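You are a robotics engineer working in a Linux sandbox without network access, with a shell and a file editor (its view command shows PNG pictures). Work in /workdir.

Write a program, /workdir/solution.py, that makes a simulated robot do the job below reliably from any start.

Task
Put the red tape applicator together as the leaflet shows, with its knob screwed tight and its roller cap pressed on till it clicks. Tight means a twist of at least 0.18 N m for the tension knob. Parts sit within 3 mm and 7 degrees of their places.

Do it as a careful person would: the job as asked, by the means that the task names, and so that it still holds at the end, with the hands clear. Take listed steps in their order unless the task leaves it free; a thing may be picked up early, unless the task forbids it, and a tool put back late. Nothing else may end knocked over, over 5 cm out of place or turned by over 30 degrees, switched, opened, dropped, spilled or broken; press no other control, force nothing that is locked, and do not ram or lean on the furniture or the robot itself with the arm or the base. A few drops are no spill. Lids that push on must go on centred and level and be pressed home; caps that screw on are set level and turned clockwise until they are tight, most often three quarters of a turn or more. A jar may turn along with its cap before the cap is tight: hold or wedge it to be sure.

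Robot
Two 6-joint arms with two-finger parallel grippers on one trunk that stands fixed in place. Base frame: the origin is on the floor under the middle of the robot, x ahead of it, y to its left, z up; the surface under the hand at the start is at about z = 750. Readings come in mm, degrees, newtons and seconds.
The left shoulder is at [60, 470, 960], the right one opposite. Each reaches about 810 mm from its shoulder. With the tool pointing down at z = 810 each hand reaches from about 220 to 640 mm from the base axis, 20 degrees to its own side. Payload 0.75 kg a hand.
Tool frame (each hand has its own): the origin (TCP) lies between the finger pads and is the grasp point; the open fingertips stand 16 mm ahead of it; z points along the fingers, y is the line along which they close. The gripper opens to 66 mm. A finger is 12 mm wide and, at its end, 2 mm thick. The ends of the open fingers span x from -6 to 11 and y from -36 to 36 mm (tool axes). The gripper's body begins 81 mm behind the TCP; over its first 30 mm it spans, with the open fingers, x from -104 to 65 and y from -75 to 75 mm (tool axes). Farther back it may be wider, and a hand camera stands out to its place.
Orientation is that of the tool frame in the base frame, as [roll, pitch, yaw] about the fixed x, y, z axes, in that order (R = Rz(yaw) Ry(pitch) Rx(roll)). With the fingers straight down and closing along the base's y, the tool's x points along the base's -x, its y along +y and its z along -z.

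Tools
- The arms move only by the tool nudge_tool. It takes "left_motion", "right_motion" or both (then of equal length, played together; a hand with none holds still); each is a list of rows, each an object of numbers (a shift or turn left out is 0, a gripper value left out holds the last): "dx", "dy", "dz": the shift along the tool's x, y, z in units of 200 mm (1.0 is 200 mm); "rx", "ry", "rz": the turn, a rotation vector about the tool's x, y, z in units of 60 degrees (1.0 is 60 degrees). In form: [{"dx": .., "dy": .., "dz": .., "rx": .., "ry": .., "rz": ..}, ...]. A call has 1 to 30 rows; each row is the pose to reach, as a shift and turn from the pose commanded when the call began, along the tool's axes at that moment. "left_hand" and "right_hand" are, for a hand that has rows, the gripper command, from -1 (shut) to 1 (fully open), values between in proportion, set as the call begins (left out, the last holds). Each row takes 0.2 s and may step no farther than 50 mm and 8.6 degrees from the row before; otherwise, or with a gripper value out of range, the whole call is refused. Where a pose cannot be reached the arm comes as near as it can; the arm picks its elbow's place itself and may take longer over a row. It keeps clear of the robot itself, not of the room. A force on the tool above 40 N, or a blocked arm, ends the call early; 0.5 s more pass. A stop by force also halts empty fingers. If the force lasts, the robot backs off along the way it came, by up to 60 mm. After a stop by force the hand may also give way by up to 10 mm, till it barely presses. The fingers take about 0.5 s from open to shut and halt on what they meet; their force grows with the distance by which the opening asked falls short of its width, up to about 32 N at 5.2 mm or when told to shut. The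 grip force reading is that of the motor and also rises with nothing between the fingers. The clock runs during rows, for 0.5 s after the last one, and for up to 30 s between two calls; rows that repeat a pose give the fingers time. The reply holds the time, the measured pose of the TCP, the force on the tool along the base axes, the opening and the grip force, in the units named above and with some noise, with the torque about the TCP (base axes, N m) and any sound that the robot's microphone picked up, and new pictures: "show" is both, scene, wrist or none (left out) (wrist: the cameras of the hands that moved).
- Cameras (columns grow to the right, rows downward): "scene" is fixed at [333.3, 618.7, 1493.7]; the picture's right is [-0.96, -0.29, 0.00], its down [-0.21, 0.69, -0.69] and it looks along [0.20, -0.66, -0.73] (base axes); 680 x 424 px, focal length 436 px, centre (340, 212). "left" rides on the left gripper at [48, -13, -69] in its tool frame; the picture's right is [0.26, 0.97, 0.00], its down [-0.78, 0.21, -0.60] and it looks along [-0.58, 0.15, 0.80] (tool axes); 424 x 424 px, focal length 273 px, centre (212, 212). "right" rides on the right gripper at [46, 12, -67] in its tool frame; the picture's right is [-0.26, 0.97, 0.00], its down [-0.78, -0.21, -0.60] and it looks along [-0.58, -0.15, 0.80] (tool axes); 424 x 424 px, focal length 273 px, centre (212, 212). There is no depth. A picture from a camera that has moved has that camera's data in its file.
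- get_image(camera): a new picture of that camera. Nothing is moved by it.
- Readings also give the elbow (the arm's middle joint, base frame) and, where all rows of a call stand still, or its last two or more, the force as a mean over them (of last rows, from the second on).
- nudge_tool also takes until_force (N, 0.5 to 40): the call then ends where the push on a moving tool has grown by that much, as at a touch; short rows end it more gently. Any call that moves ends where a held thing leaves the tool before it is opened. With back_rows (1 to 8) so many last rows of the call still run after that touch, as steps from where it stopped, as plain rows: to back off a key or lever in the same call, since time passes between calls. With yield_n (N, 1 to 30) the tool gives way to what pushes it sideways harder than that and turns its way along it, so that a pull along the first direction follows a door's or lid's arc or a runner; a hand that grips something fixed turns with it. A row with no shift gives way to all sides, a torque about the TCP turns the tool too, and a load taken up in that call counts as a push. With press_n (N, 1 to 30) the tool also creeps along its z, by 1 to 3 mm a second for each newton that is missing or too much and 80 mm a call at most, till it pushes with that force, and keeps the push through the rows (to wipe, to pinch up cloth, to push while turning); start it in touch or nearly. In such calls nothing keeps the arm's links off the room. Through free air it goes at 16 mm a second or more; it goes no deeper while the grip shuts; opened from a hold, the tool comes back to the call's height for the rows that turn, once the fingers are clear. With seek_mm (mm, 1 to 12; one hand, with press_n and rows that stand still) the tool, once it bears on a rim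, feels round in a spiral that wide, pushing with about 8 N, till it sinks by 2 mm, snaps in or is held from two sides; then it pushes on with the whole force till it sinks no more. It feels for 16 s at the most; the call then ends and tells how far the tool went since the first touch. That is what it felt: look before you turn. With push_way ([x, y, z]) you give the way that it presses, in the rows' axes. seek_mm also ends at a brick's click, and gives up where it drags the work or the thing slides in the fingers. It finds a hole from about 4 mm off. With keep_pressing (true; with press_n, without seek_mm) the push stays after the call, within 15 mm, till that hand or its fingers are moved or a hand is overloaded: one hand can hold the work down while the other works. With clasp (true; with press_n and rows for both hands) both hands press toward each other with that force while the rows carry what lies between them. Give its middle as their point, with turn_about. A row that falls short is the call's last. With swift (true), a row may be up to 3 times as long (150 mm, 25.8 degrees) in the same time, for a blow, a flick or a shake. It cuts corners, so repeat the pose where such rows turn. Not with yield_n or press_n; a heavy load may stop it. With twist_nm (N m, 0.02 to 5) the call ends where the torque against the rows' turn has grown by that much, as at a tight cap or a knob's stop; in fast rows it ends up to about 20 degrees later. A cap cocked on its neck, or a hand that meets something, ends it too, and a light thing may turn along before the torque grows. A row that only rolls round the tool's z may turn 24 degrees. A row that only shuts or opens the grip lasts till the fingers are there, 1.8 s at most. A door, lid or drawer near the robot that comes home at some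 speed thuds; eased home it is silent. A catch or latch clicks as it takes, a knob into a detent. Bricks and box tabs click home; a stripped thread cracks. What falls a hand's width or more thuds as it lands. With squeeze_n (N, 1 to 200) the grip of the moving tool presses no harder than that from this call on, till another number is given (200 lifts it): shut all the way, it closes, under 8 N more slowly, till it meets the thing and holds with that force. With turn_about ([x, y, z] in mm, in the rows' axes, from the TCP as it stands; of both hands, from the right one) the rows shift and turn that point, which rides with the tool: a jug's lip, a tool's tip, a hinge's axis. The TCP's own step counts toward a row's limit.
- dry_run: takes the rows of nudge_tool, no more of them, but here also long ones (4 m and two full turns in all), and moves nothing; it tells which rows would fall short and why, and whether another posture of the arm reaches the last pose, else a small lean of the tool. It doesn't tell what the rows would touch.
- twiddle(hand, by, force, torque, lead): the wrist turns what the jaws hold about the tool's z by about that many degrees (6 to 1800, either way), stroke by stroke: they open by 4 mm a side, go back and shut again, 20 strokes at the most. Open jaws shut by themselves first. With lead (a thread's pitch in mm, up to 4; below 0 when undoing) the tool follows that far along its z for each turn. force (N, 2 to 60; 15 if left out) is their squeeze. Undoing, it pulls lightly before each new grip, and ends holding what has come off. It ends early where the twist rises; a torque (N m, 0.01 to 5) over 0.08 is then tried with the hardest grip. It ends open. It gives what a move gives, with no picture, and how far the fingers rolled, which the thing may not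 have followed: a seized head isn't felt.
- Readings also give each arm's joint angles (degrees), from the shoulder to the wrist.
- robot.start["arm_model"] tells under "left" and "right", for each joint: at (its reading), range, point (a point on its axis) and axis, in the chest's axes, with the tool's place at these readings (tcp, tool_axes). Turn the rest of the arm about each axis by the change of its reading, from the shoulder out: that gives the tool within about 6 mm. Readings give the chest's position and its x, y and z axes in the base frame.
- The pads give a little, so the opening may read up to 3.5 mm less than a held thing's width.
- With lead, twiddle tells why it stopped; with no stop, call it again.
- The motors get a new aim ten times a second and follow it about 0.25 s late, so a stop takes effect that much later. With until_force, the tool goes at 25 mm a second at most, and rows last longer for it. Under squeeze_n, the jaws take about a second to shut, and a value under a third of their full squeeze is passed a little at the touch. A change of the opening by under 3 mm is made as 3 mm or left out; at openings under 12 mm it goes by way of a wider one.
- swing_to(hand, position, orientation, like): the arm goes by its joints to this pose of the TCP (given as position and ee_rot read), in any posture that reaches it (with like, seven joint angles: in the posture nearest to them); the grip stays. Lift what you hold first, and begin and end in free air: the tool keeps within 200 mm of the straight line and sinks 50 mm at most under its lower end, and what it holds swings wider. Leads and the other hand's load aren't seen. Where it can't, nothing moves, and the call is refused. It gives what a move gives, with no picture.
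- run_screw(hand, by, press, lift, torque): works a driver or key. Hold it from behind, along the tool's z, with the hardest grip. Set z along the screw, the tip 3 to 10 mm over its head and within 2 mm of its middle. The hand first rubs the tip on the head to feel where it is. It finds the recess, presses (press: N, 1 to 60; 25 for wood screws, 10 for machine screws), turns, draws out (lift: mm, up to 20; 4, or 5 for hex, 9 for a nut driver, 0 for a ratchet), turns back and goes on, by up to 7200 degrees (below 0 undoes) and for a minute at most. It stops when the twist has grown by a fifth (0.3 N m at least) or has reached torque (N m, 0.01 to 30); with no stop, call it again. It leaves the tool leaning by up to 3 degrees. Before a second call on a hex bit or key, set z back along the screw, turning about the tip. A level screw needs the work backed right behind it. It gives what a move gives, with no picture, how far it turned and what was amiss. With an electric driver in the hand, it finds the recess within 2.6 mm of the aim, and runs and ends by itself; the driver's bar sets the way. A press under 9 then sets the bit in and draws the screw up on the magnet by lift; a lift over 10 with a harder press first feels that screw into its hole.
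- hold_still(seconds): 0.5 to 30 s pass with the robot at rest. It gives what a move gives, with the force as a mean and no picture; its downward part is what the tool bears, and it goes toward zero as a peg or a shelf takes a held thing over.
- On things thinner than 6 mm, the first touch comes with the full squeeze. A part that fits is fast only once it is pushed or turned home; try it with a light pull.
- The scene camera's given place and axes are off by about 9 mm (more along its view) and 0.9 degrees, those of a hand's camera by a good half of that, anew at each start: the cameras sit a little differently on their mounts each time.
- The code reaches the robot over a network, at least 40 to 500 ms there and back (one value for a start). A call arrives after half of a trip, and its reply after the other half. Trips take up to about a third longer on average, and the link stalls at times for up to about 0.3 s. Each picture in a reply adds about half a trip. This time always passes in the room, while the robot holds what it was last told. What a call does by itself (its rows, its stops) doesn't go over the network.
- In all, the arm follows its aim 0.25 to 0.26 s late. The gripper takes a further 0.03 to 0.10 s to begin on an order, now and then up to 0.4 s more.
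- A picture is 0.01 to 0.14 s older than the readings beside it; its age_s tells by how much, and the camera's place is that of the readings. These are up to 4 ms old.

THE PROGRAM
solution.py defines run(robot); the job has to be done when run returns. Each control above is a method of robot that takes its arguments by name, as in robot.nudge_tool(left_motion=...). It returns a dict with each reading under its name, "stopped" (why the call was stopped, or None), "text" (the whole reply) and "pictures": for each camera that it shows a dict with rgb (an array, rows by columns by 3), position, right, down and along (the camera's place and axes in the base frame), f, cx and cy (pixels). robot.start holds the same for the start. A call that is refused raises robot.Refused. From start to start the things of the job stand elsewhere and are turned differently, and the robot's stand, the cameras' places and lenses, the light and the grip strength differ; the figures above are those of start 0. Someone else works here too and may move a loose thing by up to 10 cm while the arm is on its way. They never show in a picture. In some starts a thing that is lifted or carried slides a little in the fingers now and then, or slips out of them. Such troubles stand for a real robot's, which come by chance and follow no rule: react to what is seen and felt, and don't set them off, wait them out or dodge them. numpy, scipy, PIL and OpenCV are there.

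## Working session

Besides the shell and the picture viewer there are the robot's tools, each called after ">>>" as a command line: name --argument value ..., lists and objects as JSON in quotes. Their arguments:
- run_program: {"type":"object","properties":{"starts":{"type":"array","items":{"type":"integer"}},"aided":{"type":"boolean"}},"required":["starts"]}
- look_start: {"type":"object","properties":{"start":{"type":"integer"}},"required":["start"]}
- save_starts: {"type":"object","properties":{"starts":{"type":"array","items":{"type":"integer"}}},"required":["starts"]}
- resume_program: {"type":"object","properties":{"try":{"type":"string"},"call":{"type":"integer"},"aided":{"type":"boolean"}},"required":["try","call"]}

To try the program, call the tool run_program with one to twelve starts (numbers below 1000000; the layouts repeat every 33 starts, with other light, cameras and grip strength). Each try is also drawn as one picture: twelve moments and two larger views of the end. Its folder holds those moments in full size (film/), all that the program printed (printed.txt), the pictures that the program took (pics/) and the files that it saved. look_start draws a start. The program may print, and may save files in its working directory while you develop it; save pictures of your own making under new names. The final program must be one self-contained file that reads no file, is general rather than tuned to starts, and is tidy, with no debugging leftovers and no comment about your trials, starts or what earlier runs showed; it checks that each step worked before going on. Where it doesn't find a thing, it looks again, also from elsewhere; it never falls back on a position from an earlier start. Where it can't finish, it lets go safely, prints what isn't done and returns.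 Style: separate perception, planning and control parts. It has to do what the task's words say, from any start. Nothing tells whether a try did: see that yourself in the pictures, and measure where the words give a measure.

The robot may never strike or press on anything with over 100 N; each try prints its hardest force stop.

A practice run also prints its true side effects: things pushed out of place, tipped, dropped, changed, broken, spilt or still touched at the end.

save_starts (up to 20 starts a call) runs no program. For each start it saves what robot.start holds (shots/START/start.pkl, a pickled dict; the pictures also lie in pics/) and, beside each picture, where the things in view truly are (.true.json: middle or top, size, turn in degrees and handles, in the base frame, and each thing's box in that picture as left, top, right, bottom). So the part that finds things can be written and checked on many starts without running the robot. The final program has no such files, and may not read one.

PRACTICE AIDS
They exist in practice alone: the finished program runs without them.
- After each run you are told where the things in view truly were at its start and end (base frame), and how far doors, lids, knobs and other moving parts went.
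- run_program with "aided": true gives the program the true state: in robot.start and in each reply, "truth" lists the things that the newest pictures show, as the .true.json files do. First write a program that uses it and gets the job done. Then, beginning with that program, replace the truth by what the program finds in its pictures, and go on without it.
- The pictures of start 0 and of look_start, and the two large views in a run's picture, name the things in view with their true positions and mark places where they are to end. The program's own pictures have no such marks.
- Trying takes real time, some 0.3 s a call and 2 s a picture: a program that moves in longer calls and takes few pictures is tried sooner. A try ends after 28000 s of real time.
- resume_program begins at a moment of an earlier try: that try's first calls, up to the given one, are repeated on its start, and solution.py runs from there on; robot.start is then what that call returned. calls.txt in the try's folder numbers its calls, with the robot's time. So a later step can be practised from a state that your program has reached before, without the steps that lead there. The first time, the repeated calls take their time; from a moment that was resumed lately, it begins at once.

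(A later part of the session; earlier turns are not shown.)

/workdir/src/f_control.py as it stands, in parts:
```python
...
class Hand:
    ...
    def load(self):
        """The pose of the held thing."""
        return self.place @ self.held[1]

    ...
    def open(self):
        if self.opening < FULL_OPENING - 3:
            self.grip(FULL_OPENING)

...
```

>>> run_program --starts '[18,20,21,22,23,25,26,27,28,29,30,31]' --aided true

```text
start 18: the program ran to its end; ended at 1047 s after 511 calls; force stops 0; side effects: none; picture: runs/029_start18/film.png
truly, at the start (base frame, mm): applicator frame middle [510.0, -81.0, 799.0], turned -142.0 degrees; brake ring middle [266.0, 58.0, 762.0], turned 155.0 degrees; tape hub middle [445.0, 231.0, 784.0], turned -27.0 degrees; parcel tape middle [295.0, 265.0, 782.0], turned -61.0 degrees; pressure collar middle [409.0, 47.0, 762.0], turned -146.0 degrees; press roller middle [345.0, -325.0, 785.0], turned 130.0 degrees; tear bar middle [463.0, -305.0, 792.0], turned -90.0 degrees; palm grip middle [506.0, -395.0, 779.0], turned -80.0 degrees; tension knob middle [355.0, 1.0, 766.0], turned 32.0 degrees; roller cap middle [418.0, -363.0, 765.0], turned -90.0 degrees; applicator board middle [405.0, -70.0, 754.0], turned -90.0 degrees; slotted holder middle [465.0, -305.0, 768.0], turned -90.0 degrees; marker pen middle [555.0, 425.0, 759.0], turned 7.0 degrees; applicator leaflet middle [744.0, 43.0, 883.0], turned -87.0 degrees; new tape roll middle [555.0, 515.0, 774.0], turned -90.0 degrees
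truly, at the end (base frame, mm): applicator frame middle [337.0, -31.0, 799.0], turned -125.0 degrees; tape hub middle [342.0, -4.0, 795.0], turned -36.0 degrees; parcel tape middle [343.0, -3.0, 796.0], turned -84.0 degrees; pressure collar middle [343.0, -4.0, 826.0], turned -102.0 degrees; press roller middle [313.0, -85.0, 788.0], turned 157.0 degrees; tear bar middle [331.0, -113.0, 791.0], turned -125.0 degrees; palm grip middle [390.0, -42.0, 801.0], turned -125.0 degrees; tension knob middle [342.0, -4.0, 838.0], turned -27.0 degrees; roller cap middle [313.0, -84.0, 822.0], turned -55.0 degrees; slotted holder middle [465.0, -305.0, 768.0], turned -90.0 degrees; marker pen middle [555.0, 425.0, 759.0], turned 7.0 degrees; new tape roll middle [555.0, 515.0, 774.0], turned -90.0 degrees; applicator board middle [406.0, -70.0, 754.0], turned -90.0 degrees
truly, parts that move: used tissue carton first short base flap turns from 90 (shut) to 0 (open) degrees: -8.8 at the start, -8.8 to -8.8 on the way, -8.8 at the end; flat cup carton first short base flap turns from 90 (shut) to 0 (open) degrees: 0.1 at the start, 0.1 to 0.1 on the way, 0.1 at the end; flat biscuit carton first short base flap turns from 90 (shut) to 0 (open) degrees: 0.1 at the start, 0.1 to 0.1 on the way, 0.1 at the end; used tissue carton second long base flap turns from 90 (shut) to 0 (open) degrees: -0 at the start, -0 to -0 on the way, -0 at the end; flat cup carton second long base flap turns from 90 (shut) to 0 (open) degrees: 0 at the start, 0 to 0 on the way, 0 at the end; flat sock carton second long base flap turns from 90 (shut) to 0 (open) degrees: -0 at the start, -0 to -0 on the way, -0 at the end; flat biscuit carton second long base flap turns from 90 (shut) to 0 (open) degrees: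 0 at the start, 0 to 0 on the way, 0 at the end; flat tea carton first short base flap turns from 90 (shut) to 0 (open) degrees: 0.1 at the start, 0.1 to 0.1 on the way, 0.1 at the end
All parts are mounted.

start 20: the program ran to its end; ended at 936 s after 459 calls; force stops 0; side effects: none; picture: runs/029_start20/film.png
truly, at the start (base frame, mm): applicator frame middle [474.0, 89.0, 799.0], turned 0.0 degrees; brake ring middle [286.0, 72.0, 762.0], turned 133.0 degrees; tape hub middle [385.0, 248.0, 784.0], turned 18.0 degrees; parcel tape middle [289.0, 387.0, 782.0], turned -144.0 degrees; pressure collar middle [317.0, 149.0, 762.0], turned -55.0 degrees; press roller middle [521.0, -186.0, 785.0], turned -105.0 degrees; tear bar middle [434.0, -172.0, 792.0], turned -88.0 degrees; palm grip middle [286.0, -120.0, 779.0], turned -77.0 degrees; tension knob middle [231.0, 187.0, 766.0], turned -158.0 degrees; roller cap middle [471.0, -41.0, 765.0], turned 170.0 degrees; applicator board middle [368.0, 61.0, 754.0], turned -88.0 degrees; slotted holder middle [436.0, -172.0, 768.0], turned -88.0 degrees; applicator leaflet middle [716.0, 185.0, 883.0], turned -100.0 degrees; marker pen middle [505.0, 575.0, 759.0], turned 7.0 degrees
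truly, at the end (base frame, mm): applicator frame middle [400.0, 1.0, 799.0], turned -100.0 degrees; tape hub middle [393.0, 28.0, 795.0], turned -11.0 degrees; parcel tape middle [393.0, 27.0, 796.0], turned -172.0 degrees; pressure collar middle [394.0, 28.0, 826.0], turned -64.0 degrees; press roller middle [400.0, -57.0, 788.0], turned -116.0 degrees; tear bar middle [427.0, -76.0, 791.0], turned -100.0 degrees; palm grip middle [453.0, 14.0, 801.0], turned -100.0 degrees; tension knob middle [394.0, 28.0, 838.0], turned 176.0 degrees; roller cap middle [400.0, -57.0, 822.0], turned -141.0 degrees; marker pen middle [505.0, 575.0, 759.0], turned 7.0 degrees; slotted holder middle [435.0, -172.0, 768.0], turned -88.0 degrees; new tape roll middle [505.0, 665.0, 774.0], turned -90.0 degrees
truly, parts that move: used tissue carton first short base flap turns from 90 (shut) to 0 (open) degrees: -8.8 at the start, -8.8 to -8.8 on the way, -8.8 at the end; flat cup carton first short base flap turns from 90 (shut) to 0 (open) degrees: 0.1 at the start, 0.1 to 0.1 on the way, 0.1 at the end; flat biscuit carton first short base flap turns from 90 (shut) to 0 (open) degrees: 0.1 at the start, 0.1 to 0.1 on the way, 0.1 at the end; flat sock carton first short base flap turns from 90 (shut) to 0 (open) degrees: 0 at the start, 0 to 0 on the way, 0 at the end; flat cup carton second long base flap turns from 90 (shut) to 0 (open) degrees: 0 at the start, 0 to 0 on the way, 0 at the end; used tissue carton second long base flap turns from 90 (shut) to 0 (open) degrees: -0 at the start, -0 to -0 on the way, -0 at the end; flat sock carton second long base flap turns from 90 (shut) to 0 (open) degrees: -0 at the start, -0 to -0 on the way, -0 at the end; flat biscuit carton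 second long base flap turns from 90 (shut) to 0 (open) degrees: 0 at the start, 0 to 0 on the way, 0 at the end
All parts are mounted.

start 21: the program ran to its end; ended at 1234 s after 584 calls; force stops 0; side effects: none; picture: runs/029_start21/film.png
truly, at the start (base frame, mm): applicator frame middle [606.0, 42.0, 799.0], turned 122.0 degrees; brake ring middle [626.0, 185.0, 762.0], turned 67.0 degrees; tape hub middle [605.0, 271.0, 784.0], turned 13.0 degrees; parcel tape middle [465.0, 305.0, 782.0], turned -90.0 degrees; pressure collar middle [374.0, 343.0, 762.0], turned -23.0 degrees; press roller middle [423.0, -88.0, 785.0], turned 102.0 degrees; tear bar middle [563.0, -205.0, 792.0], turned -90.0 degrees; palm grip middle [455.0, -273.0, 779.0], turned 170.0 degrees; tension knob middle [382.0, 99.0, 766.0], turned -122.0 degrees; roller cap middle [435.0, -197.0, 765.0], turned -65.0 degrees; applicator board middle [505.0, 30.0, 754.0], turned -90.0 degrees; slotted holder middle [565.0, -205.0, 768.0], turned -90.0 degrees
truly, at the end (base frame, mm): applicator frame middle [407.0, 18.0, 799.0], turned -128.0 degrees; tape hub middle [414.0, 46.0, 795.0], turned -38.0 degrees; parcel tape middle [414.0, 47.0, 796.0], turned -138.0 degrees; press roller middle [380.0, -34.0, 788.0], turned 104.0 degrees; tear bar middle [397.0, -64.0, 791.0], turned -128.0 degrees; palm grip middle [461.0, 5.0, 801.0], turned -128.0 degrees; tension knob middle [414.0, 45.0, 838.0], turned -152.0 degrees; roller cap middle [380.0, -34.0, 822.0], turned -53.0 degrees; slotted holder middle [567.0, -205.0, 768.0], turned -90.0 degrees
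truly, parts that move: flat cup carton first short base flap turns from 90 (shut) to 0 (open) degrees: 0.1 at the start, 0.1 to 0.1 on the way, 0.1 at the end; flat cup carton second long base flap turns from 90 (shut) to 0 (open) degrees: 0 at the start, 0 to 0 on the way, 0 at the end; flat sock carton second long base flap turns from 90 (shut) to 0 (open) degrees: -0 at the start, -0 to -0 on the way, -0 at the end; used tissue carton first short base flap turns from 90 (shut) to 0 (open) degrees: -8.8 at the start, -8.8 to -8.8 on the way, -8.8 at the end; flat sock carton first long base flap turns from 90 (shut) to 0 (open) degrees: 0 at the start, 0 to 0 on the way, 0 at the end; flat biscuit carton first long base flap turns from 90 (shut) to 0 (open) degrees: 0 at the start, 0 to 0 on the way, 0 at the end; used tissue carton first long base flap turns from 90 (shut) to 0 (open) degrees: -9.8 at the start, -9.8 to -9.8 on the way, -9.8 at the end; flat cup carton first long base flap turns from 90 (shut) to 0 (open) degrees: 0 at the start, 0 to 0 on the way, 0 at the end
All parts are mounted.

start 22: the program ran to its end; ended at 1229 s after 516 calls; force stops 0; side effects: none; picture: runs/029_start22/film.png
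truly, at the start (base frame, mm): applicator frame middle [446.0, 74.0, 799.0], turned -90.0 degrees; brake ring middle [545.0, 142.0, 762.0], turned -116.0 degrees; tape hub middle [368.0, 243.0, 784.0], turned 167.0 degrees; parcel tape middle [464.0, 368.0, 782.0], turned 178.0 degrees; pressure collar middle [361.0, 45.0, 762.0], turned 14.0 degrees; press roller middle [521.0, -173.0, 785.0], turned 31.0 degrees; tear bar middle [463.0, -155.0, 792.0], turned -90.0 degrees; palm grip middle [303.0, -67.0, 779.0], turned 40.0 degrees; tension knob middle [454.0, 276.0, 766.0], turned 5.0 degrees; roller cap middle [306.0, -180.0, 765.0], turned 83.0 degrees; slotted holder middle [465.0, -155.0, 768.0], turned -90.0 degrees; applicator board middle [405.0, 80.0, 754.0], turned -90.0 degrees; marker pen middle [555.0, 575.0, 759.0], turned 7.0 degrees; applicator leaflet middle [743.0, 218.0, 883.0], turned -81.0 degrees; new tape roll middle [555.0, 665.0, 774.0], turned -90.0 degrees
truly, at the end (base frame, mm): applicator frame middle [377.0, 57.0, 799.0], turned -128.0 degrees; tape hub middle [384.0, 85.0, 795.0], turned 141.0 degrees; parcel tape middle [383.0, 85.0, 796.0], turned 118.0 degrees; pressure collar middle [384.0, 85.0, 826.0], turned 7.0 degrees; press roller middle [349.0, 5.0, 788.0], turned 63.0 degrees; tear bar middle [366.0, -24.0, 791.0], turned -128.0 degrees; palm grip middle [429.0, 43.0, 801.0], turned 52.0 degrees; tension knob middle [384.0, 85.0, 838.0], turned -32.0 degrees; roller cap middle [350.0, 6.0, 822.0], turned 94.0 degrees; slotted holder middle [465.0, -155.0, 768.0], turned -90.0 degrees; marker pen middle [555.0, 575.0, 759.0], turned 7.0 degrees; new tape roll middle [555.0, 665.0, 774.0], turned -90.0 degrees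; applicator board middle [405.0, 80.0, 754.0], turned -90.0 degrees
truly, parts that move: used tissue carton first short base flap turns from 90 (shut) to 0 (open) degrees: -8.8 at the start, -8.8 to -8.8 on the way, -8.8 at the end; flat cup carton first short base flap turns from 90 (shut) to 0 (open) degrees: 0.1 at the start, 0.1 to 0.1 on the way, 0.1 at the end; flat sock carton first short base flap turns from 90 (shut) to 0 (open) degrees: 0 at the start, 0 to 0 on the way, 0 at the end; flat biscuit carton first short base flap turns from 90 (shut) to 0 (open) degrees: 0.1 at the start, 0.1 to 0.1 on the way, 0.1 at the end; flat cup carton second long base flap turns from 90 (shut) to 0 (open) degrees: 0 at the start, 0 to 0 on the way, 0 at the end; flat sock carton second long base flap turns from 90 (shut) to 0 (open) degrees: -0 at the start, -0 to -0 on the way, -0 at the end; used tissue carton second long base flap turns from 90 (shut) to 0 (open) degrees: -0 at the start, -0 to -0 on the way, -0 at the end; used tissue carton first long base flap turns from 90 (shut) to 0 (open) degrees: -9.8 at the start, -9.8 to -9.8 on the way, -9.8 at the end
All parts are mounted.

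start 23: the program ran to its end; ended at 987 s after 490 calls; force stops 0; side effects: none; picture: runs/029_start23/film.png
truly, at the start (base frame, mm): applicator frame middle [511.0, 120.0, 799.0], turned 157.0 degrees; brake ring middle [373.0, 298.0, 762.0], turned -109.0 degrees; tape hub middle [593.0, 307.0, 784.0], turned -151.0 degrees; parcel tape middle [431.0, 426.0, 782.0], turned 78.0 degrees; pressure collar middle [321.0, 399.0, 762.0], turned -54.0 degrees; press roller middle [580.0, -118.0, 785.0], turned 28.0 degrees; tear bar middle [511.0, -121.0, 792.0], turned -91.0 degrees; palm grip middle [462.0, -19.0, 779.0], turned -110.0 degrees; tension knob middle [430.0, 236.0, 766.0], turned -87.0 degrees; roller cap middle [351.0, -188.0, 765.0], turned -143.0 degrees; applicator board middle [455.0, 115.0, 754.0], turned -91.0 degrees; slotted holder middle [513.0, -121.0, 768.0], turned -91.0 degrees; marker pen middle [605.0, 625.0, 759.0], turned 7.0 degrees
truly, at the end (base frame, mm): applicator frame middle [365.0, -29.0, 799.0], turned -92.0 degrees; tape hub middle [355.0, -3.0, 795.0], turned 177.0 degrees; parcel tape middle [356.0, -4.0, 796.0], turned 36.0 degrees; pressure collar middle [355.0, -3.0, 826.0], turned -95.0 degrees; press roller middle [374.0, -87.0, 788.0], turned 45.0 degrees; tear bar middle [405.0, -101.0, 791.0], turned -93.0 degrees; palm grip middle [416.0, -9.0, 801.0], turned -92.0 degrees; tension knob middle [355.0, -3.0, 838.0], turned -114.0 degrees; roller cap middle [373.0, -87.0, 822.0], turned -135.0 degrees; applicator board middle [456.0, 115.0, 754.0], turned -90.0 degrees; slotted holder middle [513.0, -121.0, 768.0], turned -90.0 degrees
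truly, parts that move: flat cup carton first short base flap turns from 90 (shut) to 0 (open) degrees: 0.1 at the start, 0.1 to 0.1 on the way, 0.1 at the end; flat cup carton second long base flap turns from 90 (shut) to 0 (open) degrees: 0 at the start, 0 to 0 on the way, 0 at the end; used tissue carton first short base flap turns from 90 (shut) to 0 (open) degrees: -8.8 at the start, -8.8 to -8.8 on the way, -8.8 at the end; flat tea carton first short base flap turns from 90 (shut) to 0 (open) degrees: 0.1 at the start, 0.1 to 0.1 on the way, 0.1 at the end; flat sock carton first long base flap turns from 90 (shut) to 0 (open) degrees: 0 at the start, 0 to 0 on the way, 0 at the end; used tissue carton first long base flap turns from 90 (shut) to 0 (open) degrees: -9.8 at the start, -9.8 to -9.8 on the way, -9.8 at the end; flat biscuit carton first long base flap turns from 90 (shut) to 0 (open) degrees: 0 at the start, 0 to 0 on the way, 0 at the end; flat sock carton second long base flap turns from 90 (shut) to 0 (open) degrees: -0 at the start, -0 to -0 on the way, -0 at the end
All parts are mounted.

start 25: the program ran to its end; ended at 180 s after 59 calls; force stops 0; side effects: hd frame is still touched; picture: runs/029_start25/film.png
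truly, at the start (base frame, mm): applicator frame middle [446.0, 124.0, 799.0], turned -90.0 degrees; brake ring middle [279.0, 204.0, 762.0], turned 60.0 degrees; tape hub middle [489.0, 317.0, 784.0], turned 17.0 degrees; parcel tape middle [361.0, 427.0, 782.0], turned -102.0 degrees; press roller middle [554.0, -111.0, 785.0], turned 60.0 degrees; tear bar middle [463.0, -105.0, 792.0], turned -90.0 degrees; palm grip middle [547.0, -27.0, 779.0], turned 91.0 degrees; tension knob middle [358.0, 116.0, 766.0], turned 154.0 degrees; roller cap middle [352.0, -166.0, 765.0], turned -71.0 degrees; applicator board middle [405.0, 130.0, 754.0], turned -90.0 degrees; slotted holder middle [465.0, -105.0, 768.0], turned -90.0 degrees; applicator leaflet middle [729.0, 323.0, 883.0], turned -99.0 degrees
truly, at the end (base frame, mm): applicator frame middle [438.0, 130.0, 869.0], turned -95.0 degrees; brake ring middle [279.0, 204.0, 762.0], turned 60.0 degrees; tape hub middle [489.0, 317.0, 784.0], turned 17.0 degrees; parcel tape middle [361.0, 427.0, 782.0], turned -102.0 degrees; pressure collar middle [554.0, 126.0, 762.0], turned 157.0 degrees; tension knob middle [358.0, 116.0, 766.0], turned 154.0 degrees; applicator board middle [405.0, 130.0, 754.0], turned -90.0 degrees; slotted holder middle [465.0, -105.0, 768.0], turned -90.0 degrees; applicator leaflet middle [729.0, 323.0, 883.0], turned -99.0 degrees; flat sock carton first short base flap middle [768.0, -108.0, 780.0], turned to 0.0 degrees (shut 90.0, open 0.0); flat cup carton first short base flap middle [764.0, -121.0, 786.0], turned to 0.1 degrees (shut 90.0, open 0.0); used tissue carton first short base flap middle [792.0, -107.0, 818.0], turned to -8.8 degrees (shut 90.0, open 0.0)
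truly, parts that move: used tissue carton first short base flap turns from 90 (shut) to 0 (open) degrees: -8.8 at the start, -8.8 to -8.8 on the way, -8.8 at the end; flat cup carton first short base flap turns from 90 (shut) to 0 (open) degrees: 0.1 at the start, 0.1 to 0.1 on the way, 0.1 at the end; flat biscuit carton first short base flap turns from 90 (shut) to 0 (open) degrees: 0.1 at the start, 0.1 to 0.1 on the way, 0.1 at the end; flat cup carton second long base flap turns from 90 (shut) to 0 (open) degrees: 0 at the start, 0 to 0 on the way, 0 at the end; used tissue carton second long base flap turns from 90 (shut) to 0 (open) degrees: -0 at the start, -0 to -0 on the way, -0 at the end; used tissue carton first long base flap turns from 90 (shut) to 0 (open) degrees: -9.8 at the start, -9.8 to -9.8 on the way, -9.8 at the end; flat sock carton first long base flap turns from 90 (shut) to 0 (open) degrees: 0 at the start, 0 to 0 on the way, 0 at the end; flat biscuit carton first long base flap turns from 90 (shut) to 0 (open) degrees: 0 at the start, 0 to 0 on the way, 0 at the end
Setback: no free way for the hand.

start 26: the program ran to its end; ended at 1191 s after 504 calls; force stops 0; side effects: none; picture: runs/029_start26/film.png
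truly, at the start (base frame, mm): applicator frame middle [555.0, 69.0, 799.0], turned -158.0 degrees; brake ring middle [335.0, 184.0, 762.0], turned -179.0 degrees; tape hub middle [551.0, 227.0, 784.0], turned 115.0 degrees; parcel tape middle [386.0, 441.0, 782.0], turned 179.0 degrees; pressure collar middle [380.0, 186.0, 762.0], turned -180.0 degrees; press roller middle [437.0, -176.0, 785.0], turned 178.0 degrees; tear bar middle [513.0, -155.0, 792.0], turned -90.0 degrees; palm grip middle [517.0, -50.0, 779.0], turned 178.0 degrees; tension knob middle [351.0, 80.0, 766.0], turned -33.0 degrees; roller cap middle [377.0, -81.0, 765.0], turned 81.0 degrees; slotted holder middle [515.0, -155.0, 768.0], turned -90.0 degrees; applicator board middle [455.0, 80.0, 754.0], turned -90.0 degrees
truly, at the end (base frame, mm): applicator frame middle [427.0, -1.0, 799.0], turned -100.0 degrees; tape hub middle [420.0, 26.0, 795.0], turned 82.0 degrees; parcel tape middle [420.0, 27.0, 796.0], turned 129.0 degrees; pressure collar middle [420.0, 26.0, 826.0], turned 160.0 degrees; press roller middle [428.0, -59.0, 788.0], turned -161.0 degrees; palm grip middle [480.0, 13.0, 801.0], turned -99.0 degrees; tension knob middle [420.0, 26.0, 838.0], turned -63.0 degrees; roller cap middle [428.0, -60.0, 822.0], turned 81.0 degrees; marker pen middle [605.0, 575.0, 759.0], turned 7.0 degrees
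truly, parts that move: flat cup carton first short base flap turns from 90 (shut) to 0 (open) degrees: 0.1 at the start, 0.1 to 0.1 on the way, 0.1 at the end; used tissue carton first short base flap turns from 90 (shut) to 0 (open) degrees: -8.8 at the start, -8.8 to -8.8 on the way, -8.8 at the end; flat cup carton second long base flap turns from 90 (shut) to 0 (open) degrees: 0 at the start, 0 to 0 on the way, 0 at the end; flat biscuit carton first short base flap turns from 90 (shut) to 0 (open) degrees: 0.1 at the start, 0.1 to 0.1 on the way, 0.1 at the end; flat sock carton second long base flap turns from 90 (shut) to 0 (open) degrees: -0 at the start, -0 to -0 on the way, -0 at the end; flat biscuit carton second long base flap turns from 90 (shut) to 0 (open) degrees: 0 at the start, 0 to 0 on the way, 0 at the end; used tissue carton second long base flap turns from 90 (shut) to 0 (open) degrees: -0 at the start, -0 to -0 on the way, -0 at the end; flat sock carton first long base flap turns from 90 (shut) to 0 (open) degrees: 0 at the start, 0 to 0 on the way, 0 at the end
All parts are mounted.

start 27: the program ran to its end; ended at 1200 s after 511 calls; force stops 0; side effects: none; picture: runs/029_start27/film.png
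truly, at the start (base frame, mm): applicator frame middle [502.0, -1.0, 799.0], turned -91.0 degrees; brake ring middle [288.0, 167.0, 762.0], turned 2.0 degrees; tape hub middle [266.0, 2.0, 784.0], turned 98.0 degrees; parcel tape middle [332.0, 293.0, 782.0], turned 36.0 degrees; pressure collar middle [497.0, 248.0, 762.0], turned 172.0 degrees; press roller middle [383.0, -136.0, 785.0], turned 13.0 degrees; tear bar middle [463.0, -256.0, 792.0], turned -90.0 degrees; palm grip middle [347.0, -337.0, 779.0], turned -51.0 degrees; tension knob middle [392.0, -4.0, 766.0], turned 65.0 degrees; roller cap middle [493.0, -315.0, 765.0], turned -165.0 degrees; slotted holder middle [464.0, -256.0, 768.0], turned -90.0 degrees; applicator board middle [405.0, -21.0, 754.0], turned -90.0 degrees; applicator leaflet middle [776.0, 84.0, 883.0], turned -101.0 degrees; marker pen middle [555.0, 475.0, 759.0], turned 7.0 degrees; flat cup carton first short base flap middle [764.0, -271.0, 786.0], turned to 0.1 degrees (shut 90.0, open 0.0)
truly, at the end (base frame, mm): applicator frame middle [426.0, 13.0, 799.0], turned -106.0 degrees; tape hub middle [422.0, 41.0, 795.0], turned 75.0 degrees; parcel tape middle [421.0, 40.0, 796.0], turned 13.0 degrees; pressure collar middle [422.0, 40.0, 826.0], turned 135.0 degrees; press roller middle [421.0, -45.0, 788.0], turned 18.0 degrees; tear bar middle [448.0, -66.0, 791.0], turned -105.0 degrees; palm grip middle [480.0, 21.0, 801.0], turned 74.0 degrees; tension knob middle [422.0, 41.0, 838.0], turned 53.0 degrees; roller cap middle [421.0, -45.0, 822.0], turned 155.0 degrees; slotted holder middle [464.0, -256.0, 768.0], turned -90.0 degrees; marker pen middle [555.0, 475.0, 759.0], turned 7.0 degrees; new tape roll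 middle [555.0, 565.0, 774.0], turned -90.0 degrees
truly, parts that move: flat cup carton first short base flap turns from 90 (shut) to 0 (open) degrees: 0.1 at the start, 0.1 to 0.1 on the way, 0.1 at the end; used tissue carton first short base flap turns from 90 (shut) to 0 (open) degrees: -8.8 at the start, -8.8 to -8.8 on the way, -8.8 at the end; used tissue carton second long base flap turns from 90 (shut) to 0 (open) degrees: -0 at the start, -0 to -0 on the way, -0 at the end; flat cup carton second long base flap turns from 90 (shut) to 0 (open) degrees: 0 at the start, 0 to 0 on the way, 0 at the end; flat biscuit carton first short base flap turns from 90 (shut) to 0 (open) degrees: 0.1 at the start, 0.1 to 0.1 on the way, 0.1 at the end; flat tea carton first short base flap turns from 90 (shut) to 0 (open) degrees: 0.1 at the start, 0.1 to 0.1 on the way, 0.1 at the end; used tissue carton first long base flap turns from 90 (shut) to 0 (open) degrees: -9.8 at the start, -9.8 to -9.8 on the way, -9.8 at the end; flat sock carton first long base flap turns from 90 (shut) to 0 (open) degrees: 0 at the start, 0 to 0 on the way, 0 at the end
All parts are mounted.

start 28: the program ran to its end; ended at 1137 s after 509 calls; force stops 0; side effects: none; picture: runs/029_start28/film.png
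truly, at the start (base frame, mm): applicator frame middle [613.0, 48.0, 799.0], turned -29.0 degrees; brake ring middle [367.0, 243.0, 762.0], turned -125.0 degrees; tape hub middle [621.0, 227.0, 784.0], turned 132.0 degrees; parcel tape middle [466.0, 274.0, 782.0], turned 105.0 degrees; pressure collar middle [379.0, 83.0, 762.0], turned -90.0 degrees; press roller middle [378.0, -78.0, 785.0], turned 82.0 degrees; tear bar middle [563.0, -205.0, 792.0], turned -90.0 degrees; palm grip middle [668.0, -194.0, 779.0], turned 157.0 degrees; tension knob middle [474.0, 88.0, 766.0], turned 64.0 degrees; roller cap middle [424.0, -177.0, 765.0], turned 107.0 degrees; applicator board middle [505.0, 30.0, 754.0], turned -90.0 degrees; slotted holder middle [565.0, -205.0, 768.0], turned -90.0 degrees
truly, at the end (base frame, mm): applicator frame middle [404.0, -1.0, 799.0], turned -131.0 degrees; tape hub middle [412.0, 26.0, 795.0], turned 51.0 degrees; parcel tape middle [412.0, 27.0, 796.0], turned 56.0 degrees; press roller middle [374.0, -51.0, 788.0], turned 82.0 degrees; tension knob middle [412.0, 26.0, 838.0], turned 30.0 degrees; slotted holder middle [565.0, -205.0, 768.0], turned -90.0 degrees
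truly, parts that move: flat cup carton first short base flap turns from 90 (shut) to 0 (open) degrees: 0.1 at the start, 0.1 to 0.1 on the way, 0.1 at the end; flat cup carton second long base flap turns from 90 (shut) to 0 (open) degrees: 0 at the start, 0 to 0 on the way, 0 at the end; used tissue carton first short base flap turns from 90 (shut) to 0 (open) degrees: -8.8 at the start, -8.8 to -8.8 on the way, -8.8 at the end; flat biscuit carton second long base flap turns from 90 (shut) to 0 (open) degrees: 0 at the start, 0 to 0 on the way, 0 at the end; flat sock carton second long base flap turns from 90 (shut) to 0 (open) degrees: -0 at the start, -0 to -0 on the way, -0 at the end; flat sock carton first long base flap turns from 90 (shut) to 0 (open) degrees: 0 at the start, 0 to 0 on the way, 0 at the end; flat biscuit carton first long base flap turns from 90 (shut) to 0 (open) degrees: 0 at the start, 0 to 0 on the way, 0 at the end; used tissue carton first long base flap turns from 90 (shut) to 0 (open) degrees: -9.8 at the start, -9.8 to -9.8 on the way, -9.8 at the end
Setback: no free way for the hand.
All parts are mounted.

start 29: the program ran to its end; ended at 1309 s after 587 calls; force stops 0; side effects: none; picture: runs/029_start29/film.png
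truly, at the start (base frame, mm): applicator frame middle [505.0, -62.0, 799.0], turned -124.0 degrees; brake ring middle [322.0, -15.0, 762.0], turned -86.0 degrees; tape hub middle [593.0, 112.0, 784.0], turned 148.0 degrees; parcel tape middle [386.0, 293.0, 782.0], turned -123.0 degrees; pressure collar middle [461.0, 131.0, 762.0], turned 133.0 degrees; press roller middle [358.0, -299.0, 785.0], turned 174.0 degrees; tear bar middle [515.0, -305.0, 792.0], turned -91.0 degrees; palm grip middle [548.0, -384.0, 779.0], turned 49.0 degrees; tension knob middle [323.0, 76.0, 766.0], turned 27.0 degrees; roller cap middle [371.0, -257.0, 765.0], turned 67.0 degrees; applicator board middle [459.0, -70.0, 754.0], turned -91.0 degrees; slotted holder middle [516.0, -305.0, 768.0], turned -91.0 degrees
truly, at the end (base frame, mm): applicator frame middle [421.0, 21.0, 799.0], turned -126.0 degrees; tape hub middle [427.0, 48.0, 795.0], turned 143.0 degrees; parcel tape middle [427.0, 48.0, 796.0], turned -168.0 degrees; press roller middle [396.0, -32.0, 788.0], turned -162.0 degrees; tear bar middle [414.0, -60.0, 791.0], turned -125.0 degrees; palm grip middle [474.0, 10.0, 801.0], turned 55.0 degrees; tension knob middle [427.0, 48.0, 838.0], turned -28.0 degrees; roller cap middle [396.0, -32.0, 822.0], turned 91.0 degrees; slotted holder middle [516.0, -305.0, 768.0], turned -91.0 degrees; marker pen middle [605.0, 425.0, 759.0], turned 7.0 degrees; new tape roll middle [605.0, 515.0, 774.0], turned -90.0 degrees
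truly, parts that move: flat cup carton first short base flap turns from 90 (shut) to 0 (open) degrees: 0.1 at the start, 0.1 to 0.1 on the way, 0.1 at the end; used tissue carton first short base flap turns from 90 (shut) to 0 (open) degrees: -8.8 at the start, -8.8 to -8.8 on the way, -8.8 at the end; flat biscuit carton first short base flap turns from 90 (shut) to 0 (open) degrees: 0.1 at the start, 0.1 to 0.1 on the way, 0.1 at the end; used tissue carton second long base flap turns from 90 (shut) to 0 (open) degrees: -0 at the start, -0 to -0 on the way, -0 at the end; flat cup carton second long base flap turns from 90 (shut) to 0 (open) degrees: 0 at the start, 0 to 0 on the way, 0 at the end; flat sock carton second long base flap turns from 90 (shut) to 0 (open) degrees: -0 at the start, -0 to -0 on the way, -0 at the end; flat biscuit carton second long base flap turns from 90 (shut) to 0 (open) degrees: 0 at the start, 0 to 0 on the way, 0 at the end; flat tea carton first short base flap turns from 90 (shut) to 0 (open) degrees: 0.1 at the start, 0.1 to 0.1 on the way, 0.1 at the end
Setback: the frame has been moved.
All parts are mounted.

start 30: the program ran to its end; ended at 1017 s after 518 calls; force stops 0; side effects: none; picture: runs/029_start30/film.png
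truly, at the start (base frame, mm): applicator frame middle [510.0, 148.0, 799.0], turned 148.0 degrees; brake ring middle [329.0, 265.0, 762.0], turned 60.0 degrees; tape hub middle [538.0, 294.0, 784.0], turned -90.0 degrees; parcel tape middle [387.0, 404.0, 782.0], turned 141.0 degrees; pressure collar middle [337.0, 169.0, 762.0], turned -137.0 degrees; press roller middle [583.0, -72.0, 785.0], turned 57.0 degrees; tear bar middle [513.0, -155.0, 792.0], turned -90.0 degrees; palm grip middle [361.0, -190.0, 779.0], turned 85.0 degrees; tension knob middle [375.0, 87.0, 766.0], turned 50.0 degrees; roller cap middle [417.0, -227.0, 765.0], turned 15.0 degrees; slotted holder middle [515.0, -155.0, 768.0], turned -90.0 degrees; applicator board middle [455.0, 80.0, 754.0], turned -90.0 degrees; marker pen middle [605.0, 575.0, 759.0], turned 7.0 degrees; applicator leaflet middle [788.0, 214.0, 883.0], turned -95.0 degrees
truly, at the end (base frame, mm): applicator frame middle [359.0, -30.0, 799.0], turned -111.0 degrees; tape hub middle [356.0, -1.0, 795.0], turned -105.0 degrees; parcel tape middle [356.0, -1.0, 796.0], turned 91.0 degrees; pressure collar middle [357.0, -1.0, 826.0], turned -147.0 degrees; press roller middle [348.0, -86.0, 788.0], turned 66.0 degrees; tear bar middle [373.0, -110.0, 791.0], turned -111.0 degrees; palm grip middle [413.0, -27.0, 801.0], turned 69.0 degrees; tension knob middle [357.0, -2.0, 838.0], turned 61.0 degrees; roller cap middle [348.0, -87.0, 822.0], turned 35.0 degrees; slotted holder middle [516.0, -155.0, 768.0], turned -90.0 degrees; marker pen middle [605.0, 575.0, 759.0], turned 7.0 degrees
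truly, parts that move: flat cup carton first short base flap turns from 90 (shut) to 0 (open) degrees: 0.1 at the start, 0.1 to 0.1 on the way, 0.1 at the end; used tissue carton first short base flap turns from 90 (shut) to 0 (open) degrees: -8.8 at the start, -8.8 to -8.8 on the way, -8.8 at the end; flat cup carton second long base flap turns from 90 (shut) to 0 (open) degrees: 0 at the start, 0 to 0 on the way, 0 at the end; flat tea carton first short base flap turns from 90 (shut) to 0 (open) degrees: 0.1 at the start, 0.1 to 0.1 on the way, 0.1 at the end; flat sock carton second long base flap turns from 90 (shut) to 0 (open) degrees: -0 at the start, -0 to -0 on the way, -0 at the end; flat biscuit carton second long base flap turns from 90 (shut) to 0 (open) degrees: 0 at the start, 0 to 0 on the way, 0 at the end; used tissue carton second long base flap turns from 90 (shut) to 0 (open) degrees: -0 at the start, -0 to -0 on the way, -0 at the end; flat sock carton first long base flap turns from 90 (shut) to 0 (open) degrees: 0 at the start, 0 to 0 on the way, 0 at the end
All parts are mounted.

start 31: the program ran to its end; ended at 821 s after 315 calls; force stops 0; side effects: none; picture: runs/029_start31/film.png
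truly, at the start (base frame, mm): applicator frame middle [499.0, 118.0, 799.0], turned 159.0 degrees; brake ring middle [539.0, 383.0, 762.0], turned -85.0 degrees; tape hub middle [557.0, 260.0, 784.0], turned -166.0 degrees; parcel tape middle [395.0, 375.0, 782.0], turned 92.0 degrees; pressure collar middle [338.0, 253.0, 762.0], turned 119.0 degrees; press roller middle [450.0, -100.0, 785.0], turned 132.0 degrees; tear bar middle [513.0, -105.0, 792.0], turned -90.0 degrees; palm grip middle [325.0, -78.0, 779.0], turned 159.0 degrees; tension knob middle [323.0, 127.0, 766.0], turned 162.0 degrees; roller cap middle [382.0, -26.0, 765.0], turned 12.0 degrees; slotted holder middle [515.0, -105.0, 768.0], turned -90.0 degrees; applicator board middle [455.0, 130.0, 754.0], turned -90.0 degrees
truly, at the end (base frame, mm): applicator frame middle [334.0, 45.0, 799.0], turned -120.0 degrees; parcel tape middle [338.0, 71.0, 796.0], turned 46.0 degrees; press roller middle [450.0, -100.0, 785.0], turned 132.0 degrees; tear bar middle [513.0, -105.0, 792.0], turned -90.0 degrees; tension knob middle [321.0, 421.0, 766.0], turned 172.0 degrees; applicator board middle [455.0, 130.0, 754.0], turned -90.0 degrees
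truly, parts that move: flat cup carton first short base flap turns from 90 (shut) to 0 (open) degrees: 0.1 at the start, 0.1 to 0.1 on the way, 0.1 at the end; flat cup carton second long base flap turns from 90 (shut) to 0 (open) degrees: 0 at the start, 0 to 0 on the way, 0 at the end; used tissue carton first short base flap turns from 90 (shut) to 0 (open) degrees: -8.8 at the start, -8.8 to -8.8 on the way, -8.8 at the end; flat sock carton second long base flap turns from 90 (shut) to 0 (open) degrees: -0 at the start, -0 to -0 on the way, -0 at the end; flat sock carton first long base flap turns from 90 (shut) to 0 (open) degrees: 0 at the start, 0 to 0 on the way, 0 at the end; used tissue carton first long base flap turns from 90 (shut) to 0 (open) degrees: -9.8 at the start, -9.8 to -9.8 on the way, -9.8 at the end; flat biscuit carton first long base flap turns from 90 (shut) to 0 (open) degrees: 0 at the start, 0 to 0 on the way, 0 at the end; flat cup carton first long base flap turns from 90 (shut) to 0 (open) degrees: 0 at the start, 0 to 0 on the way, 0 at the end
Setback: something holds the hand up.
Setback: something holds the hand up.
Setback: something holds the hand up.
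Setback: something holds the hand up.
Setback: something holds the hand up.
Setback: something holds the hand up.
Setback: something holds the hand up.
Giving up: too many setbacks.
Not mounted: knob, roller, cap, bar, grip.
```

```bash
cd /workdir && python3 dev/sum.py 029 | cut -c1-260; tail -22 runs/029_start25/out.txt | cut -c1-200
```

```text
== 029_start18 511 end t 1046.40
   218 knob knoL0 feel 7 hop 2 0.45 [-0.1 -0.3 -0.1 0.1 -1.5 13.6] 131 0.81 0.79 ['354 stopped: stopped in row 16 (left hand): the torque grew by the amount ']
   ok ring:knoL0,fraR21,?fra,L0 | hub:L0 | tape:L0 | collar:L0 | roller:R0 | cap:R0,<snap> | bar:R0 | grip:R0
== 029_start20 459 end t 935.90
   199 knob knoL0 feel 1 hop 1 0.39 [-0.1 -0.2 -0.4 0.2 -0.3 -7.5] 133 0.87 0.81 ['309 stopped: stopped in row 16 (left hand): the torque grew by the amount ']
   ok ring:fraL0,?fra,L0 | hub:L0 | tape:L0 | collar:L0 | roller:R0 | cap:R0,<snap> | bar:R0 | grip:R21
== 029_start21 584 end t 1233.70
   264 knob knoL0 feel 1 hop 1 0.43 [-0.7 -0.1 0.9 0.4 0.2 -8.4] 139 0.95 0.86 ['397 stopped: stopped in row 15 (left hand): the torque grew by the amount ', '424 stopped: stopped in row 3 (left hand): the torque grew by the amount a']
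   ok ring:knoL0,?kno,knoL0,?kno,knoL0,?kno,knoL0,fraL45,fraL0,?fra,L14 f7 H2 | hub:L7 | tape:L0 | collar:L0 | roller:R0 | cap:R0,<snap> | bar:R7 | grip:R21
== 029_start22 516 end t 1228.70
   220 knob knoL0 feel 1 hop 1 0.46 [0.2 -0.2 0.7 -0.1 -0.2 -17.5] 134 0.92 0.86 ['352 stopped: stopped in row 16 (left hand): the torque grew by the amount ']
   ok ring:colL0,fraL0,?fra,L7 | hub:L0 | tape:L0 | collar:L0 | roller:R0 | cap:R0,<snap> | bar:R0 | grip:R21
== 029_start23 490 end t 987.00
   222 knob knoL0 feel 1 hop 1 0.41 [-0.3 0.6 0.4 -0.0 0.1 1.7] 144 0.74 0.72 ['337 stopped: stopped in row 16 (left hand): the torque grew by the amount ']
   ok ring:fraL7,?fra,L7 | hub:L0 | tape:L0 | collar:L0 f5 H2 | roller:R21 | cap:R0,<snap> | bar:R7 | grip:R14
== 029_start25 59 end t 179.80
    KeyError: 'frame'
      File "solution.py", line 38, in run
      File "/workdir/dev/main.py", line 1996, in run
      File "/workdir/dev/main.py", line 1968, in persist
      File "/workdir/dev/main.py", line 1981, in leave
      File "/workdir/dev/main.py", line 1666, in put_away
    KeyError: 'frame'
   45 ring fraL0 feel 0 hop 0   ['58 SETBACK no free way for the hand']
   59 ring  feel 0 hop 0   []
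   ok 
== 029_start26 504 end t 1190.80
   228 knob knoL0 feel 1 hop 1 0.46 [-0.3 0.6 0.6 0.6 -0.0 10.1] 139 0.95 0.86 ['343 stopped: stopped in row 16 (left hand): the torque grew by the amount ']
   ok ring:knoL0,fraL28,?fra,L0 | hub:L0 | tape:L0 | collar:L0 | roller:R0 | cap:R0,<snap> | bar:R0 | grip:R21
== 029_start27 511 end t 1199.60
   222 knob knoL0 feel 1 hop 1 0.20 [0.2 0.4 -0.7 0.3 -0.4 -2.9] 132 0.85 0.80 ['333 stopped: stopped in row 16 (left hand): the torque grew by the amount ', '365 stopped: stopped in row 3 (left hand): the torque grew by the amount a']
   ok ring:knoL7,fraL21,?fra,L7 | hub:L0 | tape:L0 | collar:L0 | roller:R0 | cap:R0,<snap> | bar:R7 | grip:R28
== 029_start28 509 end t 1137.00
   236 knob knoL0 feel 0 hop 0   ['254 SETBACK no free way for the hand']
   256 knob  feel 1 hop 1 0.38 [-0.3 -0.0 1.3 0.3 0.2 -5.2] 138 0.94 0.91 ['362 stopped: stopped in row 17 (left hand): the torque grew by the amount ']
   ok ring:rolR0,colL0,fraL33,?fra,L0 | hub:L14 | tape:L0 | collar:L0 | roller:R0 | cap:R0,<snap> | bar:R7 | grip:R37
== 029_start29 587 end t 1309.10
   133 hub hubL28 feel 5 hop 1   ['168 SETBACK the frame has been moved']
   263 knob knoL0 feel 2 hop 2 0.40 [-0.4 -0.2 1.3 -0.0 -0.0 10.5] 134 0.91 0.84 ['385 stopped: stopped in row 16 (left hand): the torque grew by the amount ']
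   ok ring:L0,fraR21,?fra,L7 | hub:?fra,?fra,?fra | tape:L0 | collar:L0 | roller:R0 | cap:R0,<snap> f19 H4 | bar:R0 | grip:R21
== 029_start30 518 end t 1016.80
   237 knob knoL0 feel 1 hop 1 0.14 [-0.5 0.7 1.3 0.6 -0.2 -6.1] 144 0.91 0.85 ['356 stopped: stopped in row 18 (left hand): the torque grew by the amount ']
   ok ring:fraL0,?fra,L7 f7 H2 | hub:L0 f7 H2 | tape:L0 | collar:L0 | roller:R21 | cap:R0,<snap> | bar:R0 | grip:R7
== 029_start31 315 end t 820.60
   225 knob knoL0 feel 0 hop 0   ['244 SETBACK something holds the hand up']
   246 knob  feel 0 hop 0   ['254 SETBACK something holds the hand up']
   256 knob  feel 0 hop 0   ['264 SETBACK something holds the hand up']
   266 knob  feel 0 hop 0   ['274 SETBACK something holds the hand up']
   276 knob  feel 0 hop 0   ['284 SETBACK something holds the hand up']
   286 knob  feel 0 hop 0   ['294 SETBACK something holds the hand up']
   296 knob  feel 0 hop 0   ['304 SETBACK something holds the hand up']
   ok ring:knoL0,fraL0,?fra,L0 | hub:L0 | tape:L0 | collar:L0
KeyError: 'frame'

During handling of the above exception, another exception occurred:

Traceback (most recent call last):
  File "solution.py", line 38, in run
    else: Job(R).run()
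          ~~~~~~~~~~^^
  File "/workdir/dev/main.py", line 1996, in run
    self.persist(self.leave, hand)
    ~~~~~~~~~~~~^^^^^^^^^^^^^^^^^^
  File "/workdir/dev/main.py", line 1968, in persist
    return step(*arguments)
  File "/workdir/dev/main.py", line 1981, in leave
    self.put_away(hand)
    ~~~~~~~~~~~~~^^^^^^
  File "/workdir/dev/main.py", line 1666, in put_away
    spot = self.easiest_for(hand, *side_spots(self.scene, name, self.scene.loose['frame'], hand.place[:2, 3]))
                                                                ~~~~~~~~~~~~~~~~^^^^^^^^^
KeyError: 'frame'

59 end t 179.80
```

```bash
cd /workdir && awk '/MOUNT knob/,0' runs/029_start31/out.txt | cut -c1-170 | head -50; grep -n "SETBACK" -B14 -A8 runs/029_start28/out.txt | cut -c1-170;  grep -n "SETBACK" -B8 -A12 runs/029_start29/out.txt | cut -c1-170
```

```text
225 MOUNT knob
225  take knob left tilt 0.00 price 0.02 [359.9 181.1 758.0]
228   seen knob ([358.9 181.0 758.3] 27.96 150 0.96 0.89) T[361 181 758 y150 t0]
231    settle [-0.9 0.2 0.7]
232   glance knob [0.4 0.2 -0.0] 165 1.00 0.88
233    settle [-0.3 0.2 1.1]
234   gripped [0.4 -0.2 -1.3] 31.00
236   in hand [0.1 -0.2 -0.9] [-0.3 0.1 0.4] 137 0.98 0.74 31.00
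240   seen frame ([331.7 45.4 757.7] -120.19 418 0.88 0.85) T[334 45 758 y-120 t0]
240    brace 12.38 11.66 [66.3 35.2 100.1 -32.4 26.5 -145.4]
240    brace 12.32 13.94 [67.4 34.6 103.5 -47.2 23.1 -160.4]
240    brace 11.55 15.21 [67.5 34.7 103.5 -47.4 23.1 -145.1]
240    brace 9.13 19.31 [68.0 34.9 103.2 -47.6 23.3 -84.4]
240    brace 6.72 27.79 [69.4 34.9 106.3 -65.8 22.1 -65.6]
244    settle [1.3 0.5 -16.0]
244 SETBACK something holds the hand up
244 ck run
246 MOUNT knob
250   seen frame ([331.8 45.3 757.3] -120.19 388 0.87 0.86) T[334 45 758 y-120 t0]
250    brace 12.38 11.66 [66.3 35.2 100.1 -32.4 26.5 -145.5]
250    brace 12.32 13.94 [67.4 34.6 103.5 -47.2 23.1 -160.4]
250    brace 11.55 15.21 [67.5 34.7 103.5 -47.4 23.1 -145.1]
250    brace 9.13 19.31 [68.0 34.9 103.2 -47.6 23.3 -84.5]
250    brace 6.72 27.79 [69.3 34.9 106.3 -65.8 22.1 -65.6]
254    settle [-0.2 0.2 -16.2]
254 SETBACK something holds the hand up
254 ck run
256 MOUNT knob
260   seen frame ([331.5 45.3 757.5] -120.12 387 0.92 0.88) T[334 45 758 y-120 t0]
260    brace 12.38 11.66 [66.3 35.1 100.1 -32.4 26.4 -145.5]
260    brace 12.32 13.94 [67.4 34.6 103.6 -47.2 23.0 -160.4]
260    brace 11.55 15.21 [67.5 34.6 103.6 -47.4 23.0 -145.1]
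260    brace 9.13 19.31 [68.0 34.9 103.3 -47.7 23.2 -84.5]
260    brace 6.72 27.79 [69.3 34.9 106.4 -65.9 22.0 -65.6]
264    settle [-1.8 -1.0 -16.7]
264 SETBACK something holds the hand up
264 ck run
266 MOUNT knob
270   seen frame ([331.8 45.4 757.4] -120.14 390 0.89 0.86) T[334 45 758 y-120 t0]
270    brace 12.38 11.66 [66.3 35.2 100.1 -32.4 26.5 -145.5]
270    brace 12.32 13.94 [67.4 34.6 103.5 -47.2 23.0 -160.4]
270    brace 11.55 15.21 [67.5 34.6 103.6 -47.4 23.0 -145.1]
270    brace 9.13 19.31 [68.0 34.9 103.3 -47.6 23.2 -84.5]
270    brace 6.72 27.79 [69.3 34.9 106.4 -65.9 22.0 -65.6]
274    settle [-0.9 -1.1 -17.0]
274 SETBACK something holds the hand up
274 ck run
276 MOUNT knob
280   seen frame ([331.8 45.2 757.8] -120.08 391 0.84 0.82) T[334 45 758 y-120 t0]
280    brace 12.38 11.66 [66.3 35.1 100.2 -32.4 26.4 -145.6]
148-236 MOUNT knob
149-236  take knob left tilt 0.00 price 0.72 [471.4 89.3 758.0]
150-238   seen knob ([471.2 89.6 758.2] 4.40 119 0.90 0.85) T[474 88 758 y64 t0]
151-242    settle [-2.6 -1.8 -1.3]
152-243    settle [0.2 -0.7 0.6]
153-244   glance knob [-0.2 -0.3 0.2] 162 0.91 0.86
154-245    settle [-0.0 -0.5 -1.2]
155-246   gripped [-0.3 0.1 0.1] 29.90
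156-248   in hand [-0.8 -0.2 -0.2] [-0.5 0.2 -0.0] 139 0.98 0.88 29.90
157-253   seen frame ([383.2 0.7 758.1] -121.39 385 0.88 0.83) T[385 -1 758 y-122 t0]
158-253    brace 12.67 11.66 [57.9 33.7 103.1 -32.3 24.0 -158.0]
159-253    brace 11.55 22.07 [49.3 33.2 104.3 22.0 20.9 136.7]
160-253    brace 10.87 16.10 [49.5 33.1 104.4 22.0 20.7 151.7]
161-253    brace 10.74 17.57 [49.6 33.1 104.5 21.9 20.6 166.9]
162:254 SETBACK no free way for the hand
163-254 ck run
164-256 MOUNT knob
165-259   seen frame ([382.9 0.5 758.1] -121.41 395 0.88 0.83) T[385 -1 758 y-122 t0]
166-259    brace 12.67 11.66 [57.9 33.7 103.2 -32.4 24.0 -157.9]
167-259    brace 11.55 22.07 [49.4 33.2 104.4 22.0 20.8 136.7]
168-259    brace 10.87 16.10 [49.5 33.1 104.5 22.0 20.7 151.8]
169-259    brace 10.75 17.57 [49.6 33.1 104.6 21.9 20.5 166.9]
170-259    brace 7.87 25.34 [46.3 33.5 106.4 46.5 21.5 131.7]
90-161    feel 0 (2.85 3.04 -0.08) (0.40 -0.70 9.90)
91-162    feel 2 (2.56 2.92 0.15) (9.70 -7.30 0.60)
92-163    feel 2 (2.16 2.60 0.09) (9.80 -7.60 2.60)
93-164    feel -2 (2.23 2.47 0.09) (9.00 -5.60 1.30)
94-165    feel -2 (-0.27 -5.11 -3.63) (6.70 -5.70 -1.00)
95-167    settle [-0.5 0.1 0.1]
96-168   in hand [0.1 0.4 0.2] [0.3 0.0 -0.1] 398 0.94 0.87 20.40
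97-168   glance frame [-3.3 1.4 1.1] 86 0.42 0.44
98:168 SETBACK the frame has been moved
99-168 ck run
100-169 MOUNT hub
101-171   search frame [409.6 23.8 758.0] None T[400 24 758 y-116 t0]
102-173   search frame [386.8 91.4 758.0] None T[400 24 758 y-116 t0]
103-177   search frame [384.0 -68.6 758.0] [403.6 23.6 759.0] T[400 24 758 y-116 t0]
104-177 ck put_on
105-180   in hand [0.3 0.0 0.5] [0.1 -0.1 0.0] 398 0.95 0.88 20.40
106-180   seen frame ([404.0 23.3 757.7] -116.71 173 0.97 0.92) T[400 24 758 y-116 t0]
107-182    settle [-0.2 1.4 -2.2]
108-183   in hand [-0.1 0.0 -0.0] [0.0 0.1 -0.0] 398 0.91 0.86 20.40
109-183   glance frame [0.2 0.5 -0.0] 81 0.90 0.94
110-183    guide [0.3 0.6 -0.0]
```

```bash
cd /workdir && cat > dev/rep.py <<'E'
import pickle,sys,numpy as np
L=pickle.load(open(f'/workdir/runs/{sys.argv[1]}/log.pkl','rb'))
for i in map(int,sys.argv[2:]):
    n,k,r=L[i]; print(i,n,{a:(len(b) if isinstance(b,list) else b) for a,b in k.items()}); print(r['text'][:int(__import__('os').environ.get('N',900))])
E
python3 dev/rep.py 029_start31 243 244; sed -n '/MOUNT ring/,$p' runs/029_start25/out.txt | head -16 | cut -c1-170; ls runs/029_start31/film | head -20
```

```text
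243 nudge_tool {'right_motion': 6}
t: 591.3
left_position: [288.1, 418.5, 1008.3]
left_ee_rot: [-179.7, 0.3, -177.9]
left_wrist_force: [2.3, -1.7, -0.1]
left_torque: [-0.01, -0.05, -0.05]
left_gripper_width: 31.0
left_grasp_force: 29.4
left_joint angles: [12.5, -23.1, 0.0, 122.9, 0.2, 79.8, 14.5]
left_elbow: [-2.0, 483.9, 1259.0]
right_position: [301.3, -22.2, 865.8]
right_ee_rot: [-166.5, -33.6, 9.9]
right_wrist_force: [3.6, 10.4, -4.7]
right_torque: [-0.09, -0.03, -0.14]
right_gripper_width: 0.0
right_grasp_force: 21.5
right_joint angles: [69.5, 23.2, 0.0, 104.8, -45.0, 29.3, -89.0]
right_elbow: [121.2, -308.1, 1212.1]
right joints allow a turn about the tool's z of: [260.0, -80.0]
chest position: [-0.1, 0.1, 960.0]
chest axes: [[1.0, 0.0, 0.0], [0.0, 1.0, 0.0], [0.0, 0.0, 1.0]]
244 nudge_tool {'right_motion': 7}
t: 593.2
left_position: [288.0, 418.6, 1008.3]
left_ee_rot: [-179.7, 0.3, -177.9]
left_wrist_force: [2.5, -1.2, -0.1]
left_torque: [-0.04, -0.03, -0.06]
left_gripper_width: 31.0
left_grasp_force: 29.1
left_joint angles: [12.5, -23.1, 0.0, 122.9, 0.2, 79.8, 14.5]
left_elbow: [-2.0, 483.9, 1259.0]
right_position: [299.9, -26.0, 816.2]
right_ee_rot: [-167.3, -33.1, 10.3]
right_wrist_force: [-0.3, 0.1, 3.8]
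right_torque: [-0.18, -0.03, -0.04]
right_gripper_width: 0.0
right_grasp_force: 21.9
right_joint angles: [69.5, 29.0, 0.0, 106.5, -55.0, 24.9, -77.7]
right_elbow: [129.1, -285.0, 1193.9]
right hand out of reach, approached as far as the arm can: row 5 (row 5: the arm would meet the robot's body; short by 12.0 mm and 0.0 degrees)
right joints allow a turn about the tool's z of: [250.0, -100.0]
chest position: [-0.1, 0.1, 960.0]
chest axes: [[1.0, 0.0, 0.0], [0.0, 1.0, 0.0], [0.0, 0.0, 1.0]
45 MOUNT ring
45 frame to [320.0 -40.0] -90.00 ()
45  take frame left tilt 0.00 price 0.08 [449.6 124.9 758.0]
47   seen frame ([449.9 124.7 758.2] -89.93 510 0.99 0.96) T[446 124 758 y-90 t0]
50    settle [-1.0 1.2 -0.7]
51    settle [0.8 0.6 1.5]
52   glance frame [-0.0 -0.0 -0.1] 401 0.98 0.94
53    settle [1.0 0.5 0.0]
54    settle [1.8 0.0 2.0]
56   gripped [0.2 -0.4 0.2] 7.20
58   in hand [0.1 -79.7 -0.1] [-50.6 0.2 -79.5] 68 0.53 0.47 7.20
58 SETBACK no free way for the hand
58 ck run
59 MOUNT ring
['frame'], hand.place[:2, 3]))
                                                                ~~~~~~~~~~~~~~~~^^^^^^^^^
00_0s.png
01_25s.png
02_53s.png
03_97s.png
04_138s.png
05_193s.png
06_246s.png
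07_314s.png
08_397s.png
09_547s.png
10_678s.png
11_821s.png
```

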